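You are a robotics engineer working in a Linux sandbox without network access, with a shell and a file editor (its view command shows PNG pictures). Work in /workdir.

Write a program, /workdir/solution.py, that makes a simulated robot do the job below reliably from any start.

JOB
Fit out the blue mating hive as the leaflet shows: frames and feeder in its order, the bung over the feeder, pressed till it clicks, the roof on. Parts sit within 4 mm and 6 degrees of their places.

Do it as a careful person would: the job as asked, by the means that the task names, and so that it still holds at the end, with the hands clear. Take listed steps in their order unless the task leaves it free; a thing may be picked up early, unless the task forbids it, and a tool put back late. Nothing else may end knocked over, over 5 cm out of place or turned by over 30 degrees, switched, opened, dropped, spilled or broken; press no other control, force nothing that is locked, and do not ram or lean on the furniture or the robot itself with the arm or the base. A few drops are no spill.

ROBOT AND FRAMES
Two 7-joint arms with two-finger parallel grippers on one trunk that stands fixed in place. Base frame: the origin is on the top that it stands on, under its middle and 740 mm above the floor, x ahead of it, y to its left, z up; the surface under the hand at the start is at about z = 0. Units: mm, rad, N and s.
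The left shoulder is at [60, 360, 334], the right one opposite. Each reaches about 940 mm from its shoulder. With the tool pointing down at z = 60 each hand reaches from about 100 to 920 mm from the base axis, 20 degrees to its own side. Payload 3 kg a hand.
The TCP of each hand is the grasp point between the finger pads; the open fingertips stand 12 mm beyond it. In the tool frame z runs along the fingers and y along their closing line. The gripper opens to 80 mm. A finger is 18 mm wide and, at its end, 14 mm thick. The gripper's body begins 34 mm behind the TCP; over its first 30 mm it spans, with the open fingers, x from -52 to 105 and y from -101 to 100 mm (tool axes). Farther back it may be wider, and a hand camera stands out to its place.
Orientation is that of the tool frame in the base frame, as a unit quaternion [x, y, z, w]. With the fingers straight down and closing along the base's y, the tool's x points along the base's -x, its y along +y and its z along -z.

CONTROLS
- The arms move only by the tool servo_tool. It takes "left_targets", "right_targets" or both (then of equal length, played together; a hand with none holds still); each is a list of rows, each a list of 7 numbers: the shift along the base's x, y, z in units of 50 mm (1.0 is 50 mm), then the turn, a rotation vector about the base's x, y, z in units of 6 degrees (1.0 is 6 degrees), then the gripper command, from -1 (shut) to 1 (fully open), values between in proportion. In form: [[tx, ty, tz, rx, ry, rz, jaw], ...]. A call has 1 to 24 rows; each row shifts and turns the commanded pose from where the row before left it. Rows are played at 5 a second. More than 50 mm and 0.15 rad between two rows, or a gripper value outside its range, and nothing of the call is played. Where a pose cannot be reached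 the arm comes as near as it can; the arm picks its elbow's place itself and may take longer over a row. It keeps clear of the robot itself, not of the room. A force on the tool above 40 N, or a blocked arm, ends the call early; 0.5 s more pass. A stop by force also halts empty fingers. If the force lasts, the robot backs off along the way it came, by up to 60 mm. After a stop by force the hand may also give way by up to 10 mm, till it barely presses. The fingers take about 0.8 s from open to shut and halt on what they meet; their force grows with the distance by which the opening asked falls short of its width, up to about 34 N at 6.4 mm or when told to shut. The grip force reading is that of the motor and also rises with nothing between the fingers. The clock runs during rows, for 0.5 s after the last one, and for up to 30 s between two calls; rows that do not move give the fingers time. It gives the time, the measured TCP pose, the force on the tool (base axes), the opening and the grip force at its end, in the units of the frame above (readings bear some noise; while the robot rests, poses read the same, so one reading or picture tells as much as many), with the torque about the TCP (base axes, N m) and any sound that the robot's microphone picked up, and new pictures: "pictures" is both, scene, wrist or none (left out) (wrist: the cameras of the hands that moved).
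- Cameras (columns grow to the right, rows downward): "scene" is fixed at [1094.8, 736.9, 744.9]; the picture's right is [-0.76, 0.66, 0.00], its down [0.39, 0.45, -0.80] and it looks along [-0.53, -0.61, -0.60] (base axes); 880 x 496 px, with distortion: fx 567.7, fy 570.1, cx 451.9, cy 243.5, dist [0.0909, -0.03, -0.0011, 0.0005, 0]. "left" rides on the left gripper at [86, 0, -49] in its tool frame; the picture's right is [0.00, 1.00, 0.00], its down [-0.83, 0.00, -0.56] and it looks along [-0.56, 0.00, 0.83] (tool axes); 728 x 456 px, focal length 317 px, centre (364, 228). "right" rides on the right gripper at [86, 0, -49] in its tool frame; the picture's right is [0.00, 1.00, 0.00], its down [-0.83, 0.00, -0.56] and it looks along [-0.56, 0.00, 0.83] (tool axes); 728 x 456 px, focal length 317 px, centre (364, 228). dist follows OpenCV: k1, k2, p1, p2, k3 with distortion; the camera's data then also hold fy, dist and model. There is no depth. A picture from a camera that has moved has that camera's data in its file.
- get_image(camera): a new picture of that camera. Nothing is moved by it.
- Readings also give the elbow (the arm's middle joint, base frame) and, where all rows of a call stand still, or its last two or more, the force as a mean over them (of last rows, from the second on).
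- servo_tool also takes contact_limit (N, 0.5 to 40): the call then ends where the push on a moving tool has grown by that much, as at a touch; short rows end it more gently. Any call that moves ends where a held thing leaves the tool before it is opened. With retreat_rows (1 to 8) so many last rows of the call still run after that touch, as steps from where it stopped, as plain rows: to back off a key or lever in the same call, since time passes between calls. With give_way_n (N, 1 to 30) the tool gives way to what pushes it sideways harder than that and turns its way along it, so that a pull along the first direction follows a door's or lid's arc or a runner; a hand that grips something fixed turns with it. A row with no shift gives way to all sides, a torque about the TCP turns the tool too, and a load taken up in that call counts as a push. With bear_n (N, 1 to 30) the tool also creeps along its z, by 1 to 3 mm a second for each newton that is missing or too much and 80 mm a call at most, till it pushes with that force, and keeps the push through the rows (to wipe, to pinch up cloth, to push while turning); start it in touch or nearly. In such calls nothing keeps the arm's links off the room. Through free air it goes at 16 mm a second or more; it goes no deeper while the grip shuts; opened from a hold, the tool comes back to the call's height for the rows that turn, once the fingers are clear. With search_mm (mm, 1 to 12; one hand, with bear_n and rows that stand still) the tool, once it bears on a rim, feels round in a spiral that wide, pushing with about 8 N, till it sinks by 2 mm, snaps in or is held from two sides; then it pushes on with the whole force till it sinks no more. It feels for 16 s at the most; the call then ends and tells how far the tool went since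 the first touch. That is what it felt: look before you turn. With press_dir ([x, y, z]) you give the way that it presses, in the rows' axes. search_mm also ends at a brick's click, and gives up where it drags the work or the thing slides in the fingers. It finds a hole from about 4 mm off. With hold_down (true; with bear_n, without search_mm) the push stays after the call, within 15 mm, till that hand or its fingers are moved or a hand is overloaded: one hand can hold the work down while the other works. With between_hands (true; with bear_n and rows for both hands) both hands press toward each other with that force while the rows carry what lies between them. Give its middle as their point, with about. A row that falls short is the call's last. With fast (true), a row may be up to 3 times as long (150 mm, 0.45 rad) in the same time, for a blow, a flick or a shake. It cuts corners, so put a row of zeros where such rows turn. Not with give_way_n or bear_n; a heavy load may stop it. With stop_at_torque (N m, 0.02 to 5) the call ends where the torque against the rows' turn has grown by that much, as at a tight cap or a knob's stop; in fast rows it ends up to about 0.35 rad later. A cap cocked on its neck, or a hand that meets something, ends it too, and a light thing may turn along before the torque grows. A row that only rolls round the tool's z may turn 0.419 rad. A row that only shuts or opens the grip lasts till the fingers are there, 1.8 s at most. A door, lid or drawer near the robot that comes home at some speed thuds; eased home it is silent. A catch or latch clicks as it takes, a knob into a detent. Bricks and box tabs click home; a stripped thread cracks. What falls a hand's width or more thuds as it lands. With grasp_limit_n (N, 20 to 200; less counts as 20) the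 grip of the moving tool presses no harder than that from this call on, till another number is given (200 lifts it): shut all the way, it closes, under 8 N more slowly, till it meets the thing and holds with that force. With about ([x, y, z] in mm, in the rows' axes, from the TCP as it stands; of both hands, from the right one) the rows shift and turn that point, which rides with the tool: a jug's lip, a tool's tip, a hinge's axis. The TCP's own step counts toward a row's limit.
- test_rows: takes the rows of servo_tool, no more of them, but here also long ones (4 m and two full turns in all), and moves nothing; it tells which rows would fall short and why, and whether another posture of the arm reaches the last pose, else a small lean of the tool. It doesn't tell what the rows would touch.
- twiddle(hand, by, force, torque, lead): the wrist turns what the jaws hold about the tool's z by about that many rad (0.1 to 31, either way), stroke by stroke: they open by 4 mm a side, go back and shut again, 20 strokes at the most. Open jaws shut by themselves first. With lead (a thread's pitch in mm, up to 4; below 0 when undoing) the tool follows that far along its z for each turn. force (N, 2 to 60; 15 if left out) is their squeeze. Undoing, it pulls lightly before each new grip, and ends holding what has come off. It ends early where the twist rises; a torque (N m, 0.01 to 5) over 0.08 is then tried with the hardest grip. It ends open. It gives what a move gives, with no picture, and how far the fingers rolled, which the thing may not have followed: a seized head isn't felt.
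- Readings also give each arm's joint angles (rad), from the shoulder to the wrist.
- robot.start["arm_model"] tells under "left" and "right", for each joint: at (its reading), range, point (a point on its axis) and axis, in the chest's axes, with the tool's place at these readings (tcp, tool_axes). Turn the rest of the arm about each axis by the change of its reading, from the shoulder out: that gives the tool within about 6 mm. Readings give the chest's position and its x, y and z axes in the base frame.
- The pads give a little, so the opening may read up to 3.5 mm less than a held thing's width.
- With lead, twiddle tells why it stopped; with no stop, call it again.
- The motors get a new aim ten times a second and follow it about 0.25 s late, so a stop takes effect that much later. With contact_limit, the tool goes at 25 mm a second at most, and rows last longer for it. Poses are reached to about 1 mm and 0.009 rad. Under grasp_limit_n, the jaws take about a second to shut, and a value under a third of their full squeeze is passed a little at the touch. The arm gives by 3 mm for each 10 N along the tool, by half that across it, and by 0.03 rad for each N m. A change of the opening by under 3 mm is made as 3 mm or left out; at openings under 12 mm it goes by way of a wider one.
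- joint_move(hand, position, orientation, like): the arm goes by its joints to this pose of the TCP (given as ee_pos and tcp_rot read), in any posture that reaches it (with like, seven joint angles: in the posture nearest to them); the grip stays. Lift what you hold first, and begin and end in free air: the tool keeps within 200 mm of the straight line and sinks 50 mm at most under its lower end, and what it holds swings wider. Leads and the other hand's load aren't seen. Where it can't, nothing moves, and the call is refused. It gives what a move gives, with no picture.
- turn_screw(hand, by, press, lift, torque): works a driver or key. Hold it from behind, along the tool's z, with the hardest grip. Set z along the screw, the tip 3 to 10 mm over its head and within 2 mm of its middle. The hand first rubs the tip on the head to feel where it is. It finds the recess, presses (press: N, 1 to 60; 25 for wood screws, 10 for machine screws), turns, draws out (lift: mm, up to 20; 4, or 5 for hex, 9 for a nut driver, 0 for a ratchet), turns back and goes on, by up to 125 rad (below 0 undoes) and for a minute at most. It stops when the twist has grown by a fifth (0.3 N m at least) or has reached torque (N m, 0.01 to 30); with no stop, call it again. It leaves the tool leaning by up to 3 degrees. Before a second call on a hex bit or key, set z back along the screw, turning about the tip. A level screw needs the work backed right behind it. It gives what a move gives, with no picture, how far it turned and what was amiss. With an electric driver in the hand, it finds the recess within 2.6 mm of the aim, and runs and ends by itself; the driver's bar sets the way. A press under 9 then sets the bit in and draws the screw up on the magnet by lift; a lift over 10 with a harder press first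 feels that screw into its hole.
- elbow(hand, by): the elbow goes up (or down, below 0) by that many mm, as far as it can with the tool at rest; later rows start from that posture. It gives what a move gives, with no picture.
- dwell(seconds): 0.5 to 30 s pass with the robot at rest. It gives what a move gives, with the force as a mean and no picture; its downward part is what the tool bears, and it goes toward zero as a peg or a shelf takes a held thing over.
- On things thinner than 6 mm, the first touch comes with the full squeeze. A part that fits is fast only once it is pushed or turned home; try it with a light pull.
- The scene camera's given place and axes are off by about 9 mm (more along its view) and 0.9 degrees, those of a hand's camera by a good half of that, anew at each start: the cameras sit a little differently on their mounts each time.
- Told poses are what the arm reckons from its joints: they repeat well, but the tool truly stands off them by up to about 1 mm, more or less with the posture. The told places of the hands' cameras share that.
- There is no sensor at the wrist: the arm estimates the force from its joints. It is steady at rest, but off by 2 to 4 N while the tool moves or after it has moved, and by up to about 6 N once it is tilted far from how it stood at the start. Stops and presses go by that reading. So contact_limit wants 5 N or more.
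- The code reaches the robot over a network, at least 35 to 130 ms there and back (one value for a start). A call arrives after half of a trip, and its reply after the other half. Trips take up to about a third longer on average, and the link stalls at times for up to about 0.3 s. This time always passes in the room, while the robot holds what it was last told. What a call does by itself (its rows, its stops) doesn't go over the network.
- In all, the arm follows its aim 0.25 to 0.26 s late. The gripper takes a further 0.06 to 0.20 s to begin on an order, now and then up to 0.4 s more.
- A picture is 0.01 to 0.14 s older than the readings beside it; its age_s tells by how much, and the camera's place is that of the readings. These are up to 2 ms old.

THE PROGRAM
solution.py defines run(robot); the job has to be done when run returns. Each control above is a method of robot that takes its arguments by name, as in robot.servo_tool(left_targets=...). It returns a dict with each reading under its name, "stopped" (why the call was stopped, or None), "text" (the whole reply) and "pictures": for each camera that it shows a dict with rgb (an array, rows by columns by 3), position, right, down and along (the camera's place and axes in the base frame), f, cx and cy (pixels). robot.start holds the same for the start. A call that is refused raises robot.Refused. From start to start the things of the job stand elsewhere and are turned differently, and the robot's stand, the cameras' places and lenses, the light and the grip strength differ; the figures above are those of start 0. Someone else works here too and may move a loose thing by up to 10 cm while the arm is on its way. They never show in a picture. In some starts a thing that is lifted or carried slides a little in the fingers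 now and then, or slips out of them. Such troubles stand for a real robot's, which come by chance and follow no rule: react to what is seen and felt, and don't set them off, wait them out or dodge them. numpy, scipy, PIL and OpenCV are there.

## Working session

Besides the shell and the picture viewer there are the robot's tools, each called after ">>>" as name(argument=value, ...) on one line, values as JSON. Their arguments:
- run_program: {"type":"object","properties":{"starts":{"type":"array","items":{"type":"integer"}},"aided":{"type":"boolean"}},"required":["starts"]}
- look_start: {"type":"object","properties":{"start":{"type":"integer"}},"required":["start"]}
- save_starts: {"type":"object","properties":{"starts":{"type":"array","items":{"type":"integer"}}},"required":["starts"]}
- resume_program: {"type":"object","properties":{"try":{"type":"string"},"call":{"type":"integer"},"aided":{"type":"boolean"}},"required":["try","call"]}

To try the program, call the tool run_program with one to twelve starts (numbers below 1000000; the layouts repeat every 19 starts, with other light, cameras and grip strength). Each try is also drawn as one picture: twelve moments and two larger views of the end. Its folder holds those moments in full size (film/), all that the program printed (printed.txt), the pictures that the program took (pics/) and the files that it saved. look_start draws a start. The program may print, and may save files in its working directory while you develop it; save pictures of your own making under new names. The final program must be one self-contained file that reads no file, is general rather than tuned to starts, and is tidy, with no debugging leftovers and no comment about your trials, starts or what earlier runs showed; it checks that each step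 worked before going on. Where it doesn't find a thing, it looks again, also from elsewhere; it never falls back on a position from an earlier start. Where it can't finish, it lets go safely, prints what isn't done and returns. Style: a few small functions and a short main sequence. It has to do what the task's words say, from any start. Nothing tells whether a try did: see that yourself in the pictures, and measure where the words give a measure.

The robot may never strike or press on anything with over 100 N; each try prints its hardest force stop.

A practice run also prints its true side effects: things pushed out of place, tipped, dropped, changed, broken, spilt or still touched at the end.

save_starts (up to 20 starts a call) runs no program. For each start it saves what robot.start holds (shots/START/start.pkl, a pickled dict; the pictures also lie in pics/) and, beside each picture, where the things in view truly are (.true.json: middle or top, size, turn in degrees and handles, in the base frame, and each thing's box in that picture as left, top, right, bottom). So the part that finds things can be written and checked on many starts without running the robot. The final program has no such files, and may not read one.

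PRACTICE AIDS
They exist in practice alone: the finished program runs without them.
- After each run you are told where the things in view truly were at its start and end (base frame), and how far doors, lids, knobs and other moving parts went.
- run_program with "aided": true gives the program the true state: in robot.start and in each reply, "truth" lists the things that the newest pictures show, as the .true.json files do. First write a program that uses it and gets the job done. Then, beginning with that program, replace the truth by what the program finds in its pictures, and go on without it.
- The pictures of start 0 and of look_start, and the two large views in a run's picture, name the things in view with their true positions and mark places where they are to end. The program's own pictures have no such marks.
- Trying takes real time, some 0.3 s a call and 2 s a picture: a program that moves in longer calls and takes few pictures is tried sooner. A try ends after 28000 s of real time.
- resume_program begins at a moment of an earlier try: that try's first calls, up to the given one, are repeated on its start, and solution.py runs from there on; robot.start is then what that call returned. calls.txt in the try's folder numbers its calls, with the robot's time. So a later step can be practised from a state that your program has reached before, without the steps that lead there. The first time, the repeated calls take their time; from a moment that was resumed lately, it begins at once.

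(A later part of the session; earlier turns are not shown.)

```bash
cd /workdir && wc -l src/*.py dev/*.py && cat src/s1_geom.py src/s2_parts.py
```

```text
  160 src/s1_geom.py
  136 src/s2_parts.py
  207 src/s3_see.py
  108 src/s4_arm.py
  331 src/s5_job.py
   46 dev/armx.py
   47 dev/calib_sift.py
  107 dev/dims.py
   81 dev/dv.py
   43 dev/e1.py
   23 dev/e2.py
   29 dev/e3.py
   30 dev/e4.py
   43 dev/lib0.py
   27 dev/meas.py
  134 dev/mock.py
  120 dev/p1_geom.py
  112 dev/p3_fit.py
    9 dev/sheet.py
 1793 total
"""Fits out the mating hive: floor slide, entrance block, frames, crown board, queen cage, bung, roof.

Things are found by fitting models of their edges to the hand cameras' pictures. A held part is lined
up with its place in one picture that shows both. Poses are 4 x 4 matrices; units are mm and degrees.
"""
from dataclasses import dataclass
from functools import cache
from itertools import product

import cv2
import numpy as np
from scipy.spatial import ConvexHull
from scipy.spatial.transform import Rotation

inv = np.linalg.inv
norm = np.linalg.norm


class Setback(Exception):
    """A step did not work."""


# ---------------------------------------------------------------- poses

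def pose(x=0., y=0., z=0., yaw=0., pitch=0., roll=0.):
    T = np.eye(4)
    T[:3, :3] = Rotation.from_euler('ZYX', [yaw, pitch, roll], degrees=True).as_matrix()
    T[:3, 3] = x, y, z
    return T


def twist(step):
    """The pose for a shift and a rotation vector."""
    T = np.eye(4)
    T[:3, :3] = cv2.Rodrigues(np.radians(step[3:]))[0]
    T[:3, 3] = step[:3]
    return T


def step_between(A, B):
    """The shift and the rotation vector, in the base's axes, that lead from pose A to pose B."""
    turn = Rotation.from_matrix(B[:3, :3] @ A[:3, :3].T)
    return np.r_[B[:3, 3] - A[:3, 3], turn.as_rotvec(degrees=True)]


def close(A, B, distance, angle):
    step = step_between(A, B)
    return norm(step[:3]) <= distance and norm(step[3:]) <= angle


def apply(T, points):
    return np.asarray(points, float) @ T[:3, :3].T + T[:3, 3]


def heading(T):
    return np.degrees(np.arctan2(T[1, 0], T[0, 0]))


def wrap(angle):
    return (angle + 180) % 360 - 180


def raised(T, height):
    return pose(z=height) @ T


DOWN = pose(pitch=180)


def tool(x, y, z, yaw=0., lean=0., roll=0.):
    """A tool pose. At yaw 0 the camera is on the robot's side; a lean above 0 lifts the camera."""
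    return pose(x, y, z, yaw, lean, roll) @ DOWN


def tool_angles(T):
    return Rotation.from_matrix((T @ DOWN)[:3, :3]).as_euler('ZYX', degrees=True)


# ---------------------------------------------------------------- shapes

XY, XZ, YZ = (0, 1, 2), (0, 2, 1), (1, 2, 0)


def prism(outline, low, high, axes=XY):
    corners = np.zeros((2, len(outline), 3))
    corners[:, :, axes[:2]] = outline
    corners[:, :, axes[2]] = [[low], [high]]
    return corners


def rectangle(x0, x1, y0, y1):
    return [(x0, y0), (x1, y0), (x1, y1), (x0, y1)]


def circle(x, radius):
    return [(x + radius * np.cos(a), radius * np.sin(a)) for a in np.arange(24) * np.pi / 12]


def tongue(half, length, cut_x, cut_y):
    """Outline of a plate whose leading corners are cut off."""
    right = [(half, 0), (half, length - cut_y), (half - cut_x, length)]
    return right + [(-x, y) for x, y in right[::-1]]


def box(x0, x1, y0, y1, z0, z1):
    return prism(rectangle(x0, x1, y0, y1), z0, z1)


def loop(outline, level, axes=XY):
    ring = prism(outline, level, level, axes)[0]
    return list(zip(ring, np.roll(ring, -1, 0)))


class Shape:
    """Convex solids, whose edges count where they form the outline, and lines that count on a face.

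    Cores are solids that have no edges to look for.
    """

    def __init__(self, solids, lines=(), colour=None, spacing=4., cores=()):
        self.colour = colour
        bodies = [s.reshape(-1, 3) for s in [*solids, *cores]]
        self.corners = np.concatenate(bodies)
        self.radius = norm(self.corners[:, :2], axis=1).max()
        self.planes = [np.unique(ConvexHull(b).equations.round(6), axis=0) for b in bodies]
        edges = [(a, b, True) for a, b in lines]
        for low, high in solids:
            for starts, ends in ((low, np.roll(low, -1, 0)), (high, np.roll(high, -1, 0)), (low, high)):
                edges += [(a, b, False) for a, b in zip(starts, ends)]
        samples = []
        for a, b, marked in edges:
            a, way = np.array(a, float), np.subtract(b, a)
            count = max(1, int(norm(way) / spacing))
            samples += [(a + way * (k + .5) / count, way / norm(way), marked) for k in range(count)]
        self.points, self.tangents, self.marked = map(np.array, zip(*samples))

    def entry(self, T, eye, targets):
        """How far along each ray from eye (0) to its target (1) the shape begins; inf for a miss."""
        back = inv(T)
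        eye = apply(back, eye)
        rays = apply(back, targets) - eye
        first = np.full(len(rays), np.inf)
        for planes in self.planes:
            slope = planes[:, :3] @ rays.T + 1e-12
            cross = -(planes[:, :3] @ eye + planes[:, 3])[:, None] / slope
            enter = np.where(slope < 0, cross, 0).max(0)
            leave = np.where(slope > 0, cross, np.inf).min(0)
            first = np.minimum(first, np.where(enter < leave, enter, np.inf))
        return first

    def tops(self, points):
        """The height of the shape over these points; -inf beside it."""
        return 1e6 * (1 - self.entry(np.eye(4), [0, 0, 1e6], points * [1, 1, 0]))

    def gap(self, T, points):
        """The least distance, up to 30, of the points from the shape and from the room beneath it."""
        local = apply(inv(T), points)
        near = (local < self.corners.max(0) + 30).all(1) & (local[:, :2] > self.corners.min(0)[:2] - 30).all(1)
        sides = [p[p[:, 2] > -.5] for p in self.planes]
        return min((p[:, :3] @ local[near].T + p[:, 3:]).max(0).min(initial=30) for p in sides)


def hive_shape():
    walls = [box(-134, 134, -78, -69.3, 12, 157), box(-134, 134, 69.3, 78, 12, 157),
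             box(-134, -124.8, -78, 78, 12, 157), box(124.8, 134, -78, 78, 12, 157)]
    lining = [box(-134, 134, -78, -58, 12, 138), box(-134, 134, 58, 78, 12, 138), box(-134, 134, -78, 78, 12, 20),
              box(-134, -118, -78, 78, 12, 149), box(118, 134, -78, 78, 12, 149)]
    rim = loop(rectangle(-134, 134, -78, 78), 157) + loop(rectangle(-124.8, 124.8, -69.3, 69.3), 157)
    notches = [((x + side, 58 * end, 149), (x + side, 67.5 * end, 149))
               for x, side, end in product(range(-90, 91, 36), (-9.5, 9.5), (-1, 1))]
    landing = rectangle(28.4, 112, -95.5, -78)
    front = (loop(rectangle(-76.2, 76.2, 20.2, 29.5), -78, XZ) + loop(rectangle(34.6, 105.8, 44, 61.6), -78, XZ)[1:]
             + loop(landing, 38) + loop(landing, 44))
    return Shape(walls + [prism(landing, 38, 44)], rim + notches + front, 'blue', 4, lining)


def frame_shape(colour, thickness):
    return Shape([box(-9, 9, -67, 67, -10, 0)], loop(rectangle(-9, 9, -67, 67), 0), colour, 3,
                 [box(-thickness / 2, thickness / 2, -53, 53, -94, -10)])


def crown_shape():
    lines = (loop(rectangle(-42.8, -29.2, -17.2, 17.2), 8) + loop(circle(90, 12.7), 8)
             + loop(rectangle(11.3, 25.8, -34, 34), 28) + loop(rectangle(-124, 124, -68.5, 68.5), 8))
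    return Shape([box(-124, 124, -68.5, 68.5, 0, 8), box(11.3, 25.8, -34, 34, 8, 28)], lines, 'wood')


def roof_shape():
    gable = [(-92, 22), (92, 22), (92, 24), (0, 57), (-92, 24)]
    lines = (loop(rectangle(-60, 60, -7.7, 7.7), 78) + [((-146, 0, 57), (146, 0, 57))]
             + loop(gable, -146, YZ)[2:4] + loop(gable, 146, YZ)[2:4] + loop(rectangle(-146, 146, -92, 92), 24)[::2])
    return Shape([prism(gable, -146, 146, YZ), box(-60, 60, -7.7, 7.7, 54, 78), box(-140, 140, -86, 86, 0, 22)],
                 lines, 'metal')


SLIDE = Shape([prism(tongue(75.5, 130, 3.4, 8), 0, 7.2), box(-40, 40, -5, 0, 0, 13), box(-6, 6, -46, -5, 0, 21.5)],
              colour='white', spacing=3)
BLOCK = Shape([prism(tongue(34.7, 19, 2, 3), 0, 16), box(-39, 39, -4, 0, 7, 20), box(-6, 6, -30, -4, 0, 18)],
              colour='red', spacing=2)
CAGE = Shape([box(-6.5, 6.5, -17, 17, 0, 52.5), box(-11, 11, -22, 22, 52.5, 55.4), box(-6.2, 6.2, -16, 16, 55.4, 72)],
             colour='orange', spacing=2)
BUNG = Shape([prism(circle(0, 17), 8, 21)], colour='brown', spacing=2, cores=[prism(circle(0, 12.5), 0, 22)])
STAND = Shape([box(-35, 35, -24, 24, 0, 66)], loop(rectangle(-35, 35, -24, 24), 66)
              + loop(rectangle(-17.5, 17.5, -7, 7), 66), 'wood', 3)
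RACK_BAY = Shape([box(-24, 24, -73, -54, -116, -6), box(-24, 24, 54, 73, -116, -6)])

FINGER = Shape([box(-11, 11, -2, 17, -14, 14), prism([(3, -14), (17, -14), (33, -45), (3, -45)], -13, 13, YZ)])
HAND = Shape([box(-32, 32, -101, 101, -105, -34), box(-11, 11, -101, 101, -105, -34), box(-52, -30, -18, 18, -80, -42),
              box(70, 105, -15, 15, -85, -48), box(30, 70, -15, 15, -85, -60), box(-55, 55, -55, 55, -230, -105)],
             spacing=9)
FINGERTIP = Shape([box(-9, 9, 0, 14, -3, 12), box(-12, 12, 0, 29, -34, -22)], spacing=6)


# ---------------------------------------------------------------- things

@dataclass(eq=False)
class Thing:
    """Something on the table. Its pose T follows its parent, which is an arm, another thing or none."""
    name: str
    shape: Shape
    floor: float            # the height of its origin when it stands on its mat
    turn: int               # the turn after which it looks the same
    local = None
    parent = None

    @property
    def T(self):
        return self.local if self.parent is None else self.parent.T @ self.local

    def put(self, T, parent=None):
        self.parent, self.local = parent, T if parent is None else inv(parent.T) @ T


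@dataclass(eq=False)
class Part(Thing):
    """A thing that is taken by a handle and fitted into its host."""
    tips: tuple             # where the fingertips go
    width: float            # of the handle
    opening: float          # of the fingers on their way to the handle
    host: Thing = None
    seat: np.ndarray = None
    depth: float = 0        # how far it goes into the host
    stops: tuple = ()       # distances from the seat at which it is lined up
    way: tuple = (0, 0, 1)  # the way out of the host
    yaws: tuple = (90, -90)
    lean: float = None      # the only lean at which a hand can bring it to its seat
    short: float = 0        # the last of its way, which the fingertips push

    def hold(self, yaw, lean):
        """The pose of the tool on the handle, in the part's axes."""
        length = 12 * np.cos(np.radians(lean)) + 9 * abs(np.sin(np.radians(lean)))
        return raised(tool(*self.tips, yaw, lean), length)

    def holds(self):
        return list(product(self.yaws, (0, 15, -15)))

    def seats(self):
        return [self.seat @ pose(yaw=yaw) for yaw in range(0, 360, max(self.turn, 60))]

    def outside(self, seat, distance):
        """Its pose at a distance before a seat."""
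        return self.host.T @ pose(*np.multiply(self.way, distance)) @ seat


class Kit:
    """The hive and its parts, as the leaflet shows them."""

    def __init__(self):
        hive = self.hive = Part('hive body', hive_shape(), 0, 180, (0, 68, 116), 20, 50, yaws=(0, 180))
        self.slide = Part('floor slide', SLIDE, 10, 360, (0, -35, 2.5), 12, 32, hive, pose(0, -78, 21.3),
                          130, (162, 139, 115), (0, -1, 0), lean=-20, short=5)
        self.block = Part('entrance block', BLOCK, 10, 360, (0, -21, 2.5), 12, 32, hive, pose(70.2, -78, 44.8),
                          19, (48, 27), (0, -1, 0), lean=-28, short=9)
        self.frames = [Part('frame feeder' if colour == 'green' else f'{colour} frame',
                            frame_shape(colour, 24 if colour == 'green' else 16), 116, 180, (0, 0, -9), 18, 27,
                            hive, pose(36 * k - 90, 0, 148), 11, (125, 28))
                       for k, colour in enumerate(('yellow', 'brown', 'brown', 'yellow', 'yellow', 'green'))]
        self.crown = Part('crown board', crown_shape(), 10, 360, (18.5, 0, 11), 14.5, 36, hive, pose(z=149),
                          8, (100, 20))
        self.cage = Part('queen cage', CAGE, 11, 180, (0, 0, 58), 12.4, 32, self.crown, pose(-36, 0, -44.5),
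                         52.5, (90, 62))
        self.bung = Part('bung', BUNG, 21, 1, (0, 0, 10.5), 34, 52, self.crown, pose(90), 8, (50, 20),
                         yaws=range(0, 360, 30))
        self.roof = Part('roof', roof_shape(), 10, 180, (0, 0, 60), 15.5, 36, hive, pose(z=139), 18, (60,),
                         yaws=(0, 180))
        self.parts = [self.slide, self.block, *self.frames, self.crown, self.cage, self.bung, self.roof]
        self.stand = Thing('stand', STAND, 0, 180)
        self.things = [hive, *self.parts, self.stand]

    def placed(self, *but):
        """Shape and pose of all things whose place is known."""
        return [(t.shape, t.T) for t in self.things if t.local is not None and t not in but]

    def room(self, points, *but):
        """How far the points keep from all things."""
        return min([30] + [shape.gap(T, points) for shape, T in self.placed(*but)])
```

```bash
cd /workdir && cat src/s3_see.py src/s4_arm.py
```

```text
# ---------------------------------------------------------------- seeing

# The ranges of log(red / green), log(blue / green) and log(green).
COLOURS = {'blue': [(-.7, .08), (-.22, .7), (2, 6)], 'white': [(-.04, .2), (-.32, .05), (4.9, 6)],
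           'red': [(.72, 2), (-.5, 0), (2, 6)], 'orange': [(.56, 1.5), (-2, -.55), (3, 6)],
           'yellow': [(0, .28), (-1.6, -.55), (4.6, 6)], 'green': [(-1.5, -.25), (-1.6, -.35), (2, 6)],
           'brown': [(.28, .65), (-.54, -.05), (2, 4.5)], 'wood': [(.28, .6), (-1, -.52), (3.9, 6)],
           'metal': [(-.1, .27), (-.44, .1), (2, 6)]}


def likeness(rgb, colour):
    """0 to 1 for each pixel: how well it suits the named colour."""
    r, g, b = np.moveaxis(np.log(rgb + 6), -1, 0)
    fits = [np.clip(1 + np.minimum(value - low, high - value) / fade, 0, 1)
            for value, (low, high), fade in zip((r - g, b - g, g), COLOURS[colour], (.08, .12, .3))]
    return fits[0] * fits[1] * fits[2]


class View:
    """One picture of a hand camera, with the poses of the tool and of the camera (eye)."""

    def __init__(self, picture, tool_pose, mount, opening):
        self.rgb = picture['rgb'].astype(np.float32)
        self.focus, self.centre = picture['f'], np.array([picture['cx'], picture['cy']]) - .5
        self.tool, self.eye = tool_pose, tool_pose @ mount
        self.fingers = [(FINGER, tool_pose @ pose(yaw=turn) @ pose(y=opening / 2)) for turn in (0, 180)]

    def project(self, points, eye):
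        local = apply(inv(eye), points)
        return local[..., :2] / np.maximum(local[..., 2:], 1) * self.focus + self.centre

    def inside(self, pixels):
        return ((pixels > 4) & (pixels < np.array(self.rgb.shape[1::-1]) - 5)).all(-1)

    def sample(self, pixels):
        pixels = pixels.astype(np.float32)
        return cv2.remap(self.rgb, pixels[..., 0], pixels[..., 1], cv2.INTER_LINEAR, None, cv2.BORDER_REPLICATE)

    def shows(self, points, eye, blockers):
        """Which of the points are in the picture and hidden by nothing."""
        shown = self.inside(self.project(points, eye)) & ((points - eye[:3, 3]) @ eye[:3, 2] > 20)
        limit = 1 - .8 / norm(points - eye[:3, 3], axis=1)
        for shape, T in [*blockers, *self.fingers]:
            shown[shown] = shape.entry(T, eye[:3, 3], points[shown]) > limit[shown]
        return shown


def visible_edges(view, eye, shape, T, blockers):
    """The shape's edge points that this view should show: index, pixel, outward normal, on the outline."""
    points = apply(T, shape.points)
    index = np.flatnonzero(view.shows(points, eye, [(shape, T), *blockers]))
    points = points[index]
    pixels = view.project(points, eye)
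    along = view.project(points + shape.tangents[index] @ T[:3, :3].T, eye) - pixels
    grain = norm(points - eye[:3, 3], axis=1) / view.focus
    normals = along @ [[0, 1], [-1, 0]] / (norm(along, axis=1, keepdims=True) + 1e-9)
    aside = normals @ eye[:3, :2].T * .7 * grain[:, None]
    before, behind = [np.isfinite(shape.entry(T, eye[:3, 3], points + s * aside)) for s in (1, -1)]
    normals[before] *= -1
    outline = before != behind
    use = np.where(shape.marked[index], before & behind, outline) & (norm(along, axis=1) * grain > .25)
    return index[use], pixels[use], normals[use], outline[use]


def match_edges(view, eye, shape, T, blockers, reach):
    """Pairs model edge points with picture edges up to reach pixels off; also counts those looked for."""
    index, pixels, normals, outline = visible_edges(view, eye, shape, T, blockers)
    if not len(index):
        return index, pixels, normals, 0
    offsets = np.arange(-2 * reach - 8, 2 * reach + 9) / 2
    across = pixels[:, None] + offsets[:, None] * normals[:, None]
    along = (normals @ [[0, 1], [-1, 0]])[:, None]
    profile = sum(view.sample(across + s * along) for s in (-1.5, 0, 1.5)) / 3
    change = norm(profile[:, 4:] - profile[:, :-4], axis=2)
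    before, step, after = change[:, 3:-5], change[:, 4:-4], change[:, 5:-3]
    contrast = step / (norm(profile[:, 6:-6], axis=2) + 60)
    suits = likeness(profile, shape.colour)
    border = np.where(outline[:, None], suits[:, 1:-11] * (1 - suits[:, 11:-1]), 0)
    score = np.sqrt(contrast) * (.25 + border) * np.exp(-(offsets[6:-6] / reach) ** 2)
    score *= (step >= before) & (step > after) & (contrast > .035)
    pick = np.arange(len(index)), score.argmax(1)
    bend = np.minimum(before[pick] - 2 * step[pick] + after[pick], -1e-6)
    shift = offsets[6:-6][pick[1]] + .25 * (before[pick] - after[pick]) / bend
    found = score[pick] > 0
    return index[found], (pixels + shift[:, None] * normals)[found], normals[found], len(index)


def solve(residuals, sigma, start, softness):
    """Robust least squares for parameters that have a zero-mean prior of the given spread."""
    x = start.copy()
    r = residuals(x)
    J = np.array([(residuals(x + 1e-3 * e) - r) / 1e-3 for e in np.eye(len(x))]).T
    for _ in range(5):
        weighted = J.T / (1 + (r / softness) ** 2) ** 2 / (2 * softness) ** 2
        x -= np.linalg.solve(weighted @ J + np.diag(sigma ** -2.), weighted @ r + x / sigma ** 2)
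        r = residuals(x)
    return x


@dataclass
class Guess:
    """A shape near the pose T, uncertain by sigma along and about the axes of a pivot."""
    shape: Shape
    T: np.ndarray
    sigma: tuple
    pivot: np.ndarray = None
    found: int = 0
    sought: int = 0

    def moved(self, step):
        pivot = self.T if self.pivot is None else self.pivot
        return pivot @ twist(step) @ inv(pivot) @ self.T

    @property
    def support(self):
        return self.found / (self.sought + 5)


def fit(views, guesses, blockers=(), slack=(.01, .01), reaches=(8, 5, 3, 2)):
    """Moves the guesses onto the pictures' edges; returns the shift of the camera, which may be slack."""
    spreads = [np.repeat(slack, 3)] + [np.repeat((.3, .06), 3) / (1 if len(views) > 1 else 100)] * len(views)
    sigma = np.concatenate(spreads + [g.sigma for g in guesses])
    x = np.zeros(len(sigma))

    def unpack(x):
        shared, *steps = x.reshape(-1, 6)
        return ([v.eye @ twist(shared) @ twist(s) for v, s in zip(views, steps)],
                [g.moved(s) for g, s in zip(guesses, steps[len(views):])])

    def errors(x):
        eyes, poses = unpack(x)
        return [((views[i].project(apply(poses[j], guesses[j].shape.points[index]), eyes[i]) - pixels) * normals).sum(1)
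                for (i, j), (index, pixels, normals, _) in matches.items()]

    for reach in reaches:
        eyes, poses = unpack(x)
        placed = [(g.shape, T) for g, T in zip(guesses, poses)]
        matches = {(i, j): match_edges(views[i], eyes[i], *placed[j], [*placed[:j], *placed[j + 1:], *blockers], reach)
                   for i, j in product(range(len(views)), range(len(guesses)))}
        x = solve(lambda x: np.concatenate(errors(x)), sigma, x, reach / 2.5)
    for ((_, j), match), error in zip(matches.items(), errors(x)):
        guesses[j].found += (abs(error) < 1).sum()
        guesses[j].sought += match[3]
    for guess, T in zip(guesses, unpack(x)[1]):
        guess.T = T
    return twist(x[:6])


@cache
def top_probes(shape):
    """Points on the shape's upper edges with their directions, and points on its upper faces."""
    on_top = (abs(shape.tops(shape.points * .998) - shape.points[:, 2]) < 1) | shape.marked
    edges = np.flatnonzero(on_top & (shape.points[:, 2] > shape.tops(shape.points * 1.002) - 1)
                           & (abs(shape.tangents[:, 2]) < .5))
    edges = edges[::max(1, len(edges) // 70)]
    faces = np.random.default_rng(0).uniform(shape.corners.min(0), shape.corners.max(0), (600, 3))
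    faces[:, 2] = shape.tops(faces)
    faces = faces[np.isfinite(faces[:, 2])][:40]
    return shape.points[edges], np.arctan2(shape.tangents[edges, 1], shape.tangents[edges, 0]), faces


def rectified(view, xs, ys, z, colour):
    """Maps of a level plane: how well each cell suits an edge in 12 directions, and the colour."""
    pixels = view.project(np.stack(np.broadcast_arrays(xs[:, None], ys, z), -1), view.eye)
    flat = view.sample(pixels)
    dx, dy = np.gradient(np.log(flat + 25), axis=(0, 1))
    xx, xy, yy = [(a * b).sum(2) for a, b in ((dx, dx), (dx, dy), (dy, dy))]
    shown = view.inside(pixels)
    even, odd = [cv2.blur(m * shown / (xx + yy + .02), (2, 2)) for m in (yy - xx, -2 * xy)]
    maps = [even * np.cos(a) + odd * np.sin(a) for a in np.arange(12) * np.pi / 6]
    return np.float32(maps + [likeness(flat, colour) * shown])


def search(view, shape, z, area, turn, count):
    """The likeliest poses of an upright shape at height z in an area; it repeats after the given turn."""
    cell = 1.6 + shape.radius / 80
    pad = int(shape.radius / cell) + 2
    xs, ys = [np.arange(low - pad * cell, high + pad * cell, cell) for low, high in area]
    edges, directions, faces = top_probes(shape)
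    probes = np.vstack([edges, faces])
    levels, layers = np.unique(((probes[:, 2] - probes[:, 2].max()) / 6).round(), return_inverse=True)
    maps = [rectified(view, xs, ys, z + probes[layers == k, 2].mean(), shape.colour) for k in range(len(levels))]
    rows, columns = len(xs) - 2 * pad, len(ys) - 2 * pad
    best, best_yaw = np.zeros((2, rows, columns), np.float32)
    for yaw in np.arange(0, turn, np.degrees(1.6 * cell / shape.radius)):
        cells = (apply(pose(yaw=yaw), probes)[:, :2] / cell).round().astype(int) + pad
        kinds = np.r_[((np.degrees(directions) + yaw) / 15).round().astype(int) % 12, [12] * len(faces)]
        sums = np.zeros((2, rows, columns), np.float32)
        for layer, kind, (i, j) in zip(layers, kinds, cells):
            sums[kind // 12] += maps[layer][kind, i:i + rows, j:j + columns]
        score = sums[0] * (sums[1] + .1 * len(faces))
        best_yaw[score > best] = yaw
        best = np.maximum(best, score)
    peaks = np.argwhere((best == cv2.dilate(best, np.ones((7, 7)))) & (best > .4 * best.max()))
    peaks = peaks[np.argsort(-best[tuple(peaks.T)])[:count]]
    return [pose(xs[i + pad], ys[j + pad], z, best_yaw[i, j]) for i, j in peaks]


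def tint(view, shape, T, blockers):
    """How well the upper faces of a shape at T have its colour, as far as they are seen."""
    points = apply(T, top_probes(shape)[2])
    points = points[view.shows(points, view.eye, [(shape, T), *blockers])]
    if not len(points):
        return 0.
    return likeness(view.sample(view.project(points, view.eye)[None]), shape.colour).mean()


# ---------------------------------------------------------------- moving

class Arm:
    """One arm with its camera. All moves start from T, the pose that it last read."""

    def __init__(self, robot, name):
        self.robot, self.name, self.side = robot, name, 1 if name == 'left' else -1
        self.shoulder = np.array([60, 360 * self.side, 334])
        self.jaw, self.load = 1., None
        self.read(robot.start)
        picture = robot.start['pictures'][name]
        eye = pose(*picture['position'])
        eye[:3, :3] = Rotation.from_matrix(np.transpose([picture[k] for k in ('right', 'down', 'along')])).as_matrix()
        self.mount = inv(self.T) @ eye

    def read(self, reply):
        self.reply, self.opening = reply, reply[f'{self.name}_gripper_width']
        self.T = pose(*reply[f'{self.name}_ee_pos'])
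        self.T[:3, :3] = Rotation.from_quat(reply[f'{self.name}_tcp_rot']).as_matrix()

    def look(self):
        picture = self.robot.get_image(camera=self.name)['pictures'][self.name]
        return View(picture, self.T, self.mount, self.opening)

    def bearing(self, point):
        return np.degrees(np.arctan2(point[1] - self.shoulder[1], point[0] - self.shoulder[0]))

    def easy_yaw(self, point):
        """The yaw that puts the last joint in the middle of its range."""
        return self.bearing(point) - 45 * self.side

    def ease(self, T):
        """How far a pose lies within the arm's reach (mm) and the wrist's range (degrees)."""
        x, y, z = apply(inv(T), self.shoulder)
        span = np.hypot(np.hypot(x, y) - 88, z + 207)
        return min(708 - span, span - 185, 152 - abs(wrap(tool_angles(T)[0] - self.easy_yaw(T[:3, 3]))))

    def aimed(self, target, distance, yaw, lean):
        """The pose from which the camera looks at a point."""
        T = tool(0, 0, 0, yaw, lean)
        T[:3, 3] = target - apply(T @ self.mount, [0, 0, distance])
        return T

    def line(self, start, goal, step, turn=8.):
        """Poses from start to goal; large turns go the way that the wrist can follow."""
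        first, last = tool_angles(start), tool_angles(goal)
        change = wrap(last[0] - first[0])
        if abs(change) > 15:
            now = self.bearing(self.T[:3, 3]) + self.side * np.degrees(self.reply[f'{self.name}_joint angles'][6])
            easy = self.easy_yaw(goal[:3, 3])
            change = easy + wrap(last[0] - easy) - now - wrap(first[0] - now)
        begin = np.r_[start[:3, 3], first]
        way = np.r_[goal[:3, 3] - start[:3, 3], change, last[1:] - first[1:]]
        count = int(max(norm(way[:3]) / step, abs(way[3:]).sum() / turn)) + 1
        return [tool(*(begin + way * k / count)) for k in range(1, count + 1)]

    def play(self, poses, **options):
        """Goes through the poses; tells whether nothing stopped it."""
        rows = [[*(step_between(A, B) / np.repeat((50, 6), 3)).tolist(), self.jaw]
                for A, B in zip([self.T, *poses], poses)]
        for k in range(0, len(rows), 24):
            self.read(self.robot.servo_tool(**{f'{self.name}_targets': rows[k:k + 24]}, **options))
            if self.load and self.opening < self.load.width - 4:
                part, self.load = self.load, None
                part.put(part.T)
                raise Setback(f'the {part.name} slipped out')
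            if self.reply['stopped']:
                return False
        return True

    def follow(self, poses, **options):
        if not self.play([*poses, poses[-1]], **options) or not close(self.T, poses[-1], 10, 5):
            raise Setback(f'the {self.name} arm was held up')

    def move(self, goal, step=30):
        self.follow(self.line(self.T, goal, step))

    def feel(self, goal, step, force=9):
        """Moves in short steps till the goal or a touch; tells how far it is from the goal."""
        self.play(self.line(self.T, goal, step), contact_limit=force)
        return norm(goal[:3, 3] - self.T[:3, 3])

    def set_opening(self, opening):
        self.jaw = opening / 40 - 1

    def fingers(self, opening):
        self.set_opening(opening)
        self.play([self.T])

    def travel(self, goal, kit):
        """Goes up, across at the least height that clears all things, and down."""
        load = [apply(self.load.local, np.r_[self.load.shape.points, self.load.shape.corners])] if self.load else []
        points = np.vstack([HAND.points, finger_points(self.opening), *load])
        step, turn = (45, 8) if self.load else (70, 14)
        sweep = [self.T, *self.line(self.T, goal, step, turn)]
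        for height in range(20, 500, 15):
            over = [raised(T, max(0, height - T[2, 3])) for T in sweep]
            swept = np.vstack([apply(T, points) for T in over])
            if swept[:, 2].min() > 22 and kit.room(swept, self.load) > 16:
                break
        self.follow([*self.line(self.T, over[0], step), *over, over[-1], *self.line(over[-1], goal, 35)],
                    fast=not self.load)


def finger_points(opening):
    return np.vstack([apply(pose(yaw=turn) @ pose(y=opening / 2), FINGERTIP.points) for turn in (0, 180)])
```

```bash
cd /workdir && cat src/s5_job.py
```

```text
# ---------------------------------------------------------------- finding things

LOOSE = (5, 5, 2, 1, 1, 5)            # spreads of a pose: of a thing that was roughly seen,
STANDING = (8, 8, .2, .05, .05, 3)    # of the hive on the table,
KNOWN = (1.5, 1.5, .6, .12, .12, .6)  # of a thing that was seen from near by,
HELD = (1.5, .1, 1, .15, 1, .12)      # and of a part between the fingers, in the tool's axes


class Bench:
    """Both arms and the kit. One arm works at a time; the other waits at its side."""

    def __init__(self, robot):
        self.arms = [Arm(robot, 'left'), Arm(robot, 'right')]
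        self.kit = Kit()

    def park(self, arm):
        home = tool(320, 600 * arm.side, 430, arm.easy_yaw((320, 600 * arm.side)))
        if not close(arm.T, home, 30, 30):
            arm.travel(home, self.kit)

    def use(self, arm):
        self.park(self.arms[arm is self.arms[0]])
        return arm

    def nearest(self, point):
        return min(self.arms, key=lambda arm: norm(arm.shoulder - point))


def rate(kit, view, thing, T, sigma=LOOSE, reaches=(5, 3, 2)):
    """Fits a thing near the pose T; gives a mark from 0 to 1 and the fitted pose."""
    blockers = kit.placed(thing)
    guess = Guess(thing.shape, T, sigma)
    fit([view], [guess], blockers, reaches=reaches)
    shown = view.shows(apply(guess.T, top_probes(thing.shape)[0]), view.eye, blockers).mean()
    taken = any(norm(other[:3, 3] - guess.T[:3, 3]) < 8 and shape.colour == thing.shape.colour
                for shape, other in blockers)
    colour = tint(view, thing.shape, guess.T, blockers)
    return guess.support * (.6 + .4 * colour) * min(1, .5 + .6 * shown) * (not taken), guess.T


def candidates(kit, view, thing):
    """Poses at which a thing may be in this view."""
    x, y = view.eye[:2, 3]
    area = (180, 760), (y - 560, y + 560)
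    found = search(view, thing.shape, thing.floor, area, thing.turn, 5)
    if thing is kit.bung and kit.stand.local is not None:
        found += [kit.stand.T @ pose(side * 90, 0, thing.floor) for side in (-1, 1)]
    if thing in kit.frames[:-1] and kit.frames[-1].local is not None and kit.frames[-1].parent is None:
        found = [kit.frames[-1].T @ pose(40 * k) for k in range(-5, 6)]
    return found


def spot(kit, views, thing):
    """Looks for a thing in these views; tells whether it was found."""
    marks = [rate(kit, view, thing, T) for view in views for T in candidates(kit, view, thing)]
    mark, T = max(marks, key=lambda m: m[0], default=(0, None))
    if mark > .62:
        thing.put(T)
    return mark > .62


def look_down(bench, arm, x, y, distance):
    """A view of a place on the table from above."""
    poses = [arm.aimed((x, y, 0), distance, yaw, lean) for lean in (30, 15, 0) for yaw in (0, -60 * arm.side)]
    arm.set_opening(80)
    bench.use(arm).travel(max(poses, key=lambda T: min(arm.ease(T), 15)), bench.kit)
    return arm.look()


def find(bench, thing, views=()):
    """Finds a thing in the given views, or from over its last place, or from other places."""
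    places = [] if thing.local is None else [(*thing.T[:2, 3], 340)]
    places += [(x, y, 450) for x in (540, 380) for y in (150, 520, -250)]
    if spot(bench.kit, views, thing):
        return
    for x, y, distance in places:
        if spot(bench.kit, [look_down(bench, bench.nearest((x, y, 0)), x, y, distance)], thing):
            return
    raise Setback(f'the {thing.name} is not to be seen')


def calibrate(bench, arm, overview):
    """Measures how the camera truly sits on the hand, from views of the hive from several sides."""
    hive, views = bench.kit.hive, []
    middle = apply(hive.T, [0, 0, 100])
    for turn, wish in ((90, 0), (0, 25), (-90, -5)):
        poses = [arm.aimed(middle, 320, arm.easy_yaw(middle) + turn * arm.side, lean)
                 for lean in sorted(range(-25, 45, 5), key=lambda lean: abs(lean - wish))]
        bench.use(arm).travel(max(poses, key=lambda T: min(arm.ease(T), 25)), bench.kit)
        views.append(arm.look())
    trials = []
    for turn, depth in product((0, 180), (0, -14, 14)):
        for view in (*views, overview):
            view.eye = view.tool @ arm.mount @ pose(z=depth)
        guess = Guess(hive.shape, hive.T @ pose(yaw=turn), STANDING)
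        shift = fit([*views, overview], [guess], slack=(8, .6), reaches=(16, 10, 6, 4, 3, 2))
        trials.append((2 * guess.found - guess.sought, guess, arm.mount @ pose(z=depth) @ shift))
    _, guess, arm.mount = max(trials, key=lambda trial: trial[0])
    if guess.support < .7:
        raise Setback(f'the {arm.name} camera could not be calibrated')
    hive.put(guess.T)
    overview.eye = overview.tool @ arm.mount


def survey(bench):
    """Calibrates both cameras and finds all things."""
    kit = bench.kit
    views = []
    for arm, y in zip(bench.arms[::-1], (-230, 340)):
        arm.travel(arm.aimed((510, y, 0), 540, 0, 30), kit)
        views.append(arm.look())
    find(bench, kit.hive, views)
    for arm, view in zip(bench.arms[::-1], views):
        calibrate(bench, arm, view)
    for thing in (kit.stand, kit.frames[-1], *kit.parts):
        if thing.local is None:
            find(bench, thing, views)
    for frame in kit.frames:
        kit.things.append(Thing('rack', RACK_BAY, 0, 180))
        kit.things[-1].put(frame.T)


# ---------------------------------------------------------------- taking and fitting

def hand_room(kit, part, T):
    """How much room the hand has at this pose; the fingers need less than its body."""
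    body, tips = apply(T, HAND.points), apply(T, finger_points(part.opening))
    return min(kit.room(body, part), kit.room(tips, part) + 8, body[:, 2].min() - 10)


def plan(bench, part, holds, goals):
    """The best arm, hold and goal for taking a part to one of the goals, each a list of poses; or None."""
    best, choice = -np.inf, None
    for yaw, lean in holds:
        hold = part.hold(yaw, lean)
        start = part.T @ hold
        start_room = hand_room(bench.kit, part, start)
        for k, goal in enumerate(goals if start_room > 4 else []):
            room = min(start_room, *(hand_room(bench.kit, part, T @ hold) for T in goal))
            for arm in bench.arms:
                ease = min(arm.ease(T) for T in (start, raised(start, 60), *(T @ hold for T in goal)))
                turning = abs(wrap(heading(goal[0]) - heading(part.T)))
                mark = 2 * min(room, 20) + min(ease, 30) - abs(lean) / 3 - turning / 40 + 5 * (arm.side > 0)
                if room > 4 and ease > 0 and mark > best:
                    best, choice = mark, (arm, hold, k)
    return choice


def take(bench, part, arm, hold):
    """Looks at the part from close by and takes it; tells False where it has been moved."""
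    kit = bench.kit
    arm.set_opening(part.opening)
    bench.use(arm).travel(raised(part.T @ hold, 60), kit)
    view, expected = arm.look(), part.T
    mark, T = max((rate(kit, view, part, expected, LOOSE, reaches) for reaches in ((8, 5, 3, 2), (20, 12, 8, 5, 3, 2))),
                  key=lambda m: m[0])
    if mark < .5:
        find(bench, part, [view])
    else:
        part.put(T)
    if mark < .5 or not close(expected, part.T, 12, 8):
        return False
    if part.turn == 1:
        part.put(pose(*T[:3, 3], heading(expected)))
    grasp = part.T @ hold
    arm.move(raised(grasp, 35))
    if arm.feel(grasp, 5) > 3:
        arm.move(raised(arm.T, 50))
        raise Setback(f'something is in the way of the {part.name}')
    arm.fingers(0)
    if abs(arm.opening - part.width + .5) > 2:
        let_go(arm, part)
        raise Setback(f'the fingers missed the {part.name}')
    arm.load = part
    part.put(arm.T @ centred(inv(arm.T) @ part.T, hold), arm)
    return True


def centred(grip, hold):
    """The part's pose in the tool's axes once the fingers have shut and squared it."""
    x, _, z, _, tilt, _ = step_between(np.eye(4), grip @ hold)
    return pose(x, 0, z, pitch=tilt) @ inv(hold)


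def let_go(arm, part):
    """Opens the fingers and lifts the hand off the part."""
    if arm.load:
        arm.load = None
        part.put(part.T)
    arm.fingers(min(part.opening, part.width + 5 if part.opening < 30 else 80))
    arm.move(raised(arm.T, 60) @ pose(z=-10))


def set_down(bench, arm, part, goal):
    """Stands the held part at a pose, or lower if it meets nothing there."""
    target = goal @ inv(part.local)
    arm.travel(raised(target, 25), bench.kit)
    arm.feel(raised(target, -1), 2.5, 7)
    let_go(arm, part)


def shift(bench, part, goals):
    """Stands a part at one of these poses."""
    for _ in range(4):
        choice = plan(bench, part, part.holds(), [[T] for T in goals])
        if not choice:
            break
        arm, hold, k = choice
        if take(bench, part, arm, hold):
            return set_down(bench, arm, part, goals[k])
    raise Setback(f'the {part.name} cannot be taken')


def line_up(kit, arm, part):
    """Measures the held part and its host in one picture."""
    view = arm.look()
    held, host = Guess(part.shape, part.T, HELD, arm.T), Guess(part.host.shape, part.host.T, KNOWN)
    fit([view], [held, host], kit.placed(part, part.host), slack=(.5, .15), reaches=(12, 8, 5, 3, 2))
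    part.put(held.T, arm)
    part.host.put(host.T, part.host.parent)


def insert(bench, arm, part, seat):
    """Brings the held part to its seat."""
    def target(distance):
        return part.outside(seat, distance) @ inv(part.local)

    arm.travel(target(part.stops[0]), bench.kit)
    line_up(bench.kit, arm, part)
    for distance in part.stops[1:]:
        if distance > part.depth:
            arm.move(target(distance), 20)
        else:
            arm.move(target(part.depth + 3))
            arm.feel(target(distance), 2)
        line_up(bench.kit, arm, part)
    if part.stops[-1] > part.depth:
        arm.move(target(part.depth + 3))
        arm.feel(target(max(part.depth - 6, part.short)), 1.5)
    left = arm.feel(target(part.short - 1), 4 if part.depth > 30 else 2)
    if left > 3 and part.lean is None:
        arm.play([arm.T], bear_n=12, search_mm=4, press_dir=[0, 0, -1])


def push_home(arm, part, seat):
    """Pushes the end of a part's handle with the shut fingertips."""
    end = part.shape.corners[:, 1].min()
    touch = raised(tool(0, end - 12, 2.5, 90, part.lean), 15)
    arm.fingers(part.opening)
    arm.move(part.outside(seat, part.short + 8) @ touch)
    arm.fingers(0)
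    arm.feel(part.outside(seat, -1) @ touch, 2, 12)
    arm.move(part.outside(seat, 10) @ touch)
    arm.move(raised(arm.T, 60))


def seated(kit, arm, part, seat):
    """Looks whether the part sits in its seat, and notes where it is."""
    view = arm.look()
    guesses = []
    for distance in (0, min(part.depth, 12)):
        own, host = Guess(part.shape, part.outside(seat, distance), LOOSE), Guess(part.host.shape, part.host.T, KNOWN)
        fit([view], [own, host], kit.placed(part, part.host))
        guesses.append((own, host))
    own, host = max(guesses, key=lambda pair: pair[0].support)
    part.host.put(host.T, part.host.parent)
    good = own.support > .5 and close(own.T, part.outside(seat, 0), 2.5, 3)
    part.put(*((part.outside(seat, 0), part.host) if good else (own.T, None)))
    return good


def clear_front(bench):
    """Makes room for the slide: the hive's front turned outward, the block on the crown board."""
    kit = bench.kit
    hive, block, slide = kit.hive, kit.block, kit.slide
    lane = np.mgrid[-85:86:10, -290:-100:10, 15:16].reshape(3, -1).T
    body = hive.shape.points[::4]

    def free(T):
        return min(kit.room(apply(T, lane), hive, block, slide), kit.room(apply(T, body), hive))

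    if abs(wrap(heading(hive.T) - 90)) > 20 or kit.room(apply(hive.T, lane), hive, block, slide) < 0:
        places = [pose(395, hive.T[1, 3] + dy, 0, 90) for dy in sorted(range(-150, 151, 10), key=abs)]
        shift(bench, hive, [max(places, key=lambda T: min(free(T), 25))])
        find(bench, hive)
    if block.shape.gap(block.T, apply(hive.T, lane)) < 5:
        shift(bench, block, [kit.crown.T @ pose(x, 0, 8) @ pose(yaw=90 - heading(kit.crown.T)) for x in (-85, 55)])


def install(bench, part):
    kit = bench.kit
    if part is kit.slide:
        clear_front(bench)
    seats = part.seats()
    goals = [[part.outside(seat, d) for d in (part.stops[0], part.short)] for seat in seats]
    choice = plan(bench, part, part.holds() if part.lean is None else [(90, part.lean)], goals)
    if not choice and part.lean is not None:
        spot_before = part.outside(part.seat, part.depth + (25 if part is kit.slide else 110))
        shift(bench, part, [raised(spot_before, part.floor - spot_before[2, 3])])
        return False
    if not choice:
        raise Setback(f'the {part.name} cannot be taken')
    arm, hold, k = choice
    if not take(bench, part, arm, hold):
        return False
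    insert(bench, arm, part, seats[k])
    if part is kit.bung:
        arm.play([arm.T] * 5, bear_n=30)
    if part.short:
        arm.load = None
        part.put(part.T)
        push_home(arm, part, seats[k])
    else:
        let_go(arm, part)
    return seated(kit, arm, part, seats[k])


def run(robot):
    bench = Bench(robot)
    try:
        survey(bench)
        for part in bench.kit.parts:
            for _ in range(5):
                if install(bench, part):
                    break
            else:
                raise Setback(f'the {part.name} is not in its place')
    except Setback as trouble:
        print('Not done:', trouble)
```

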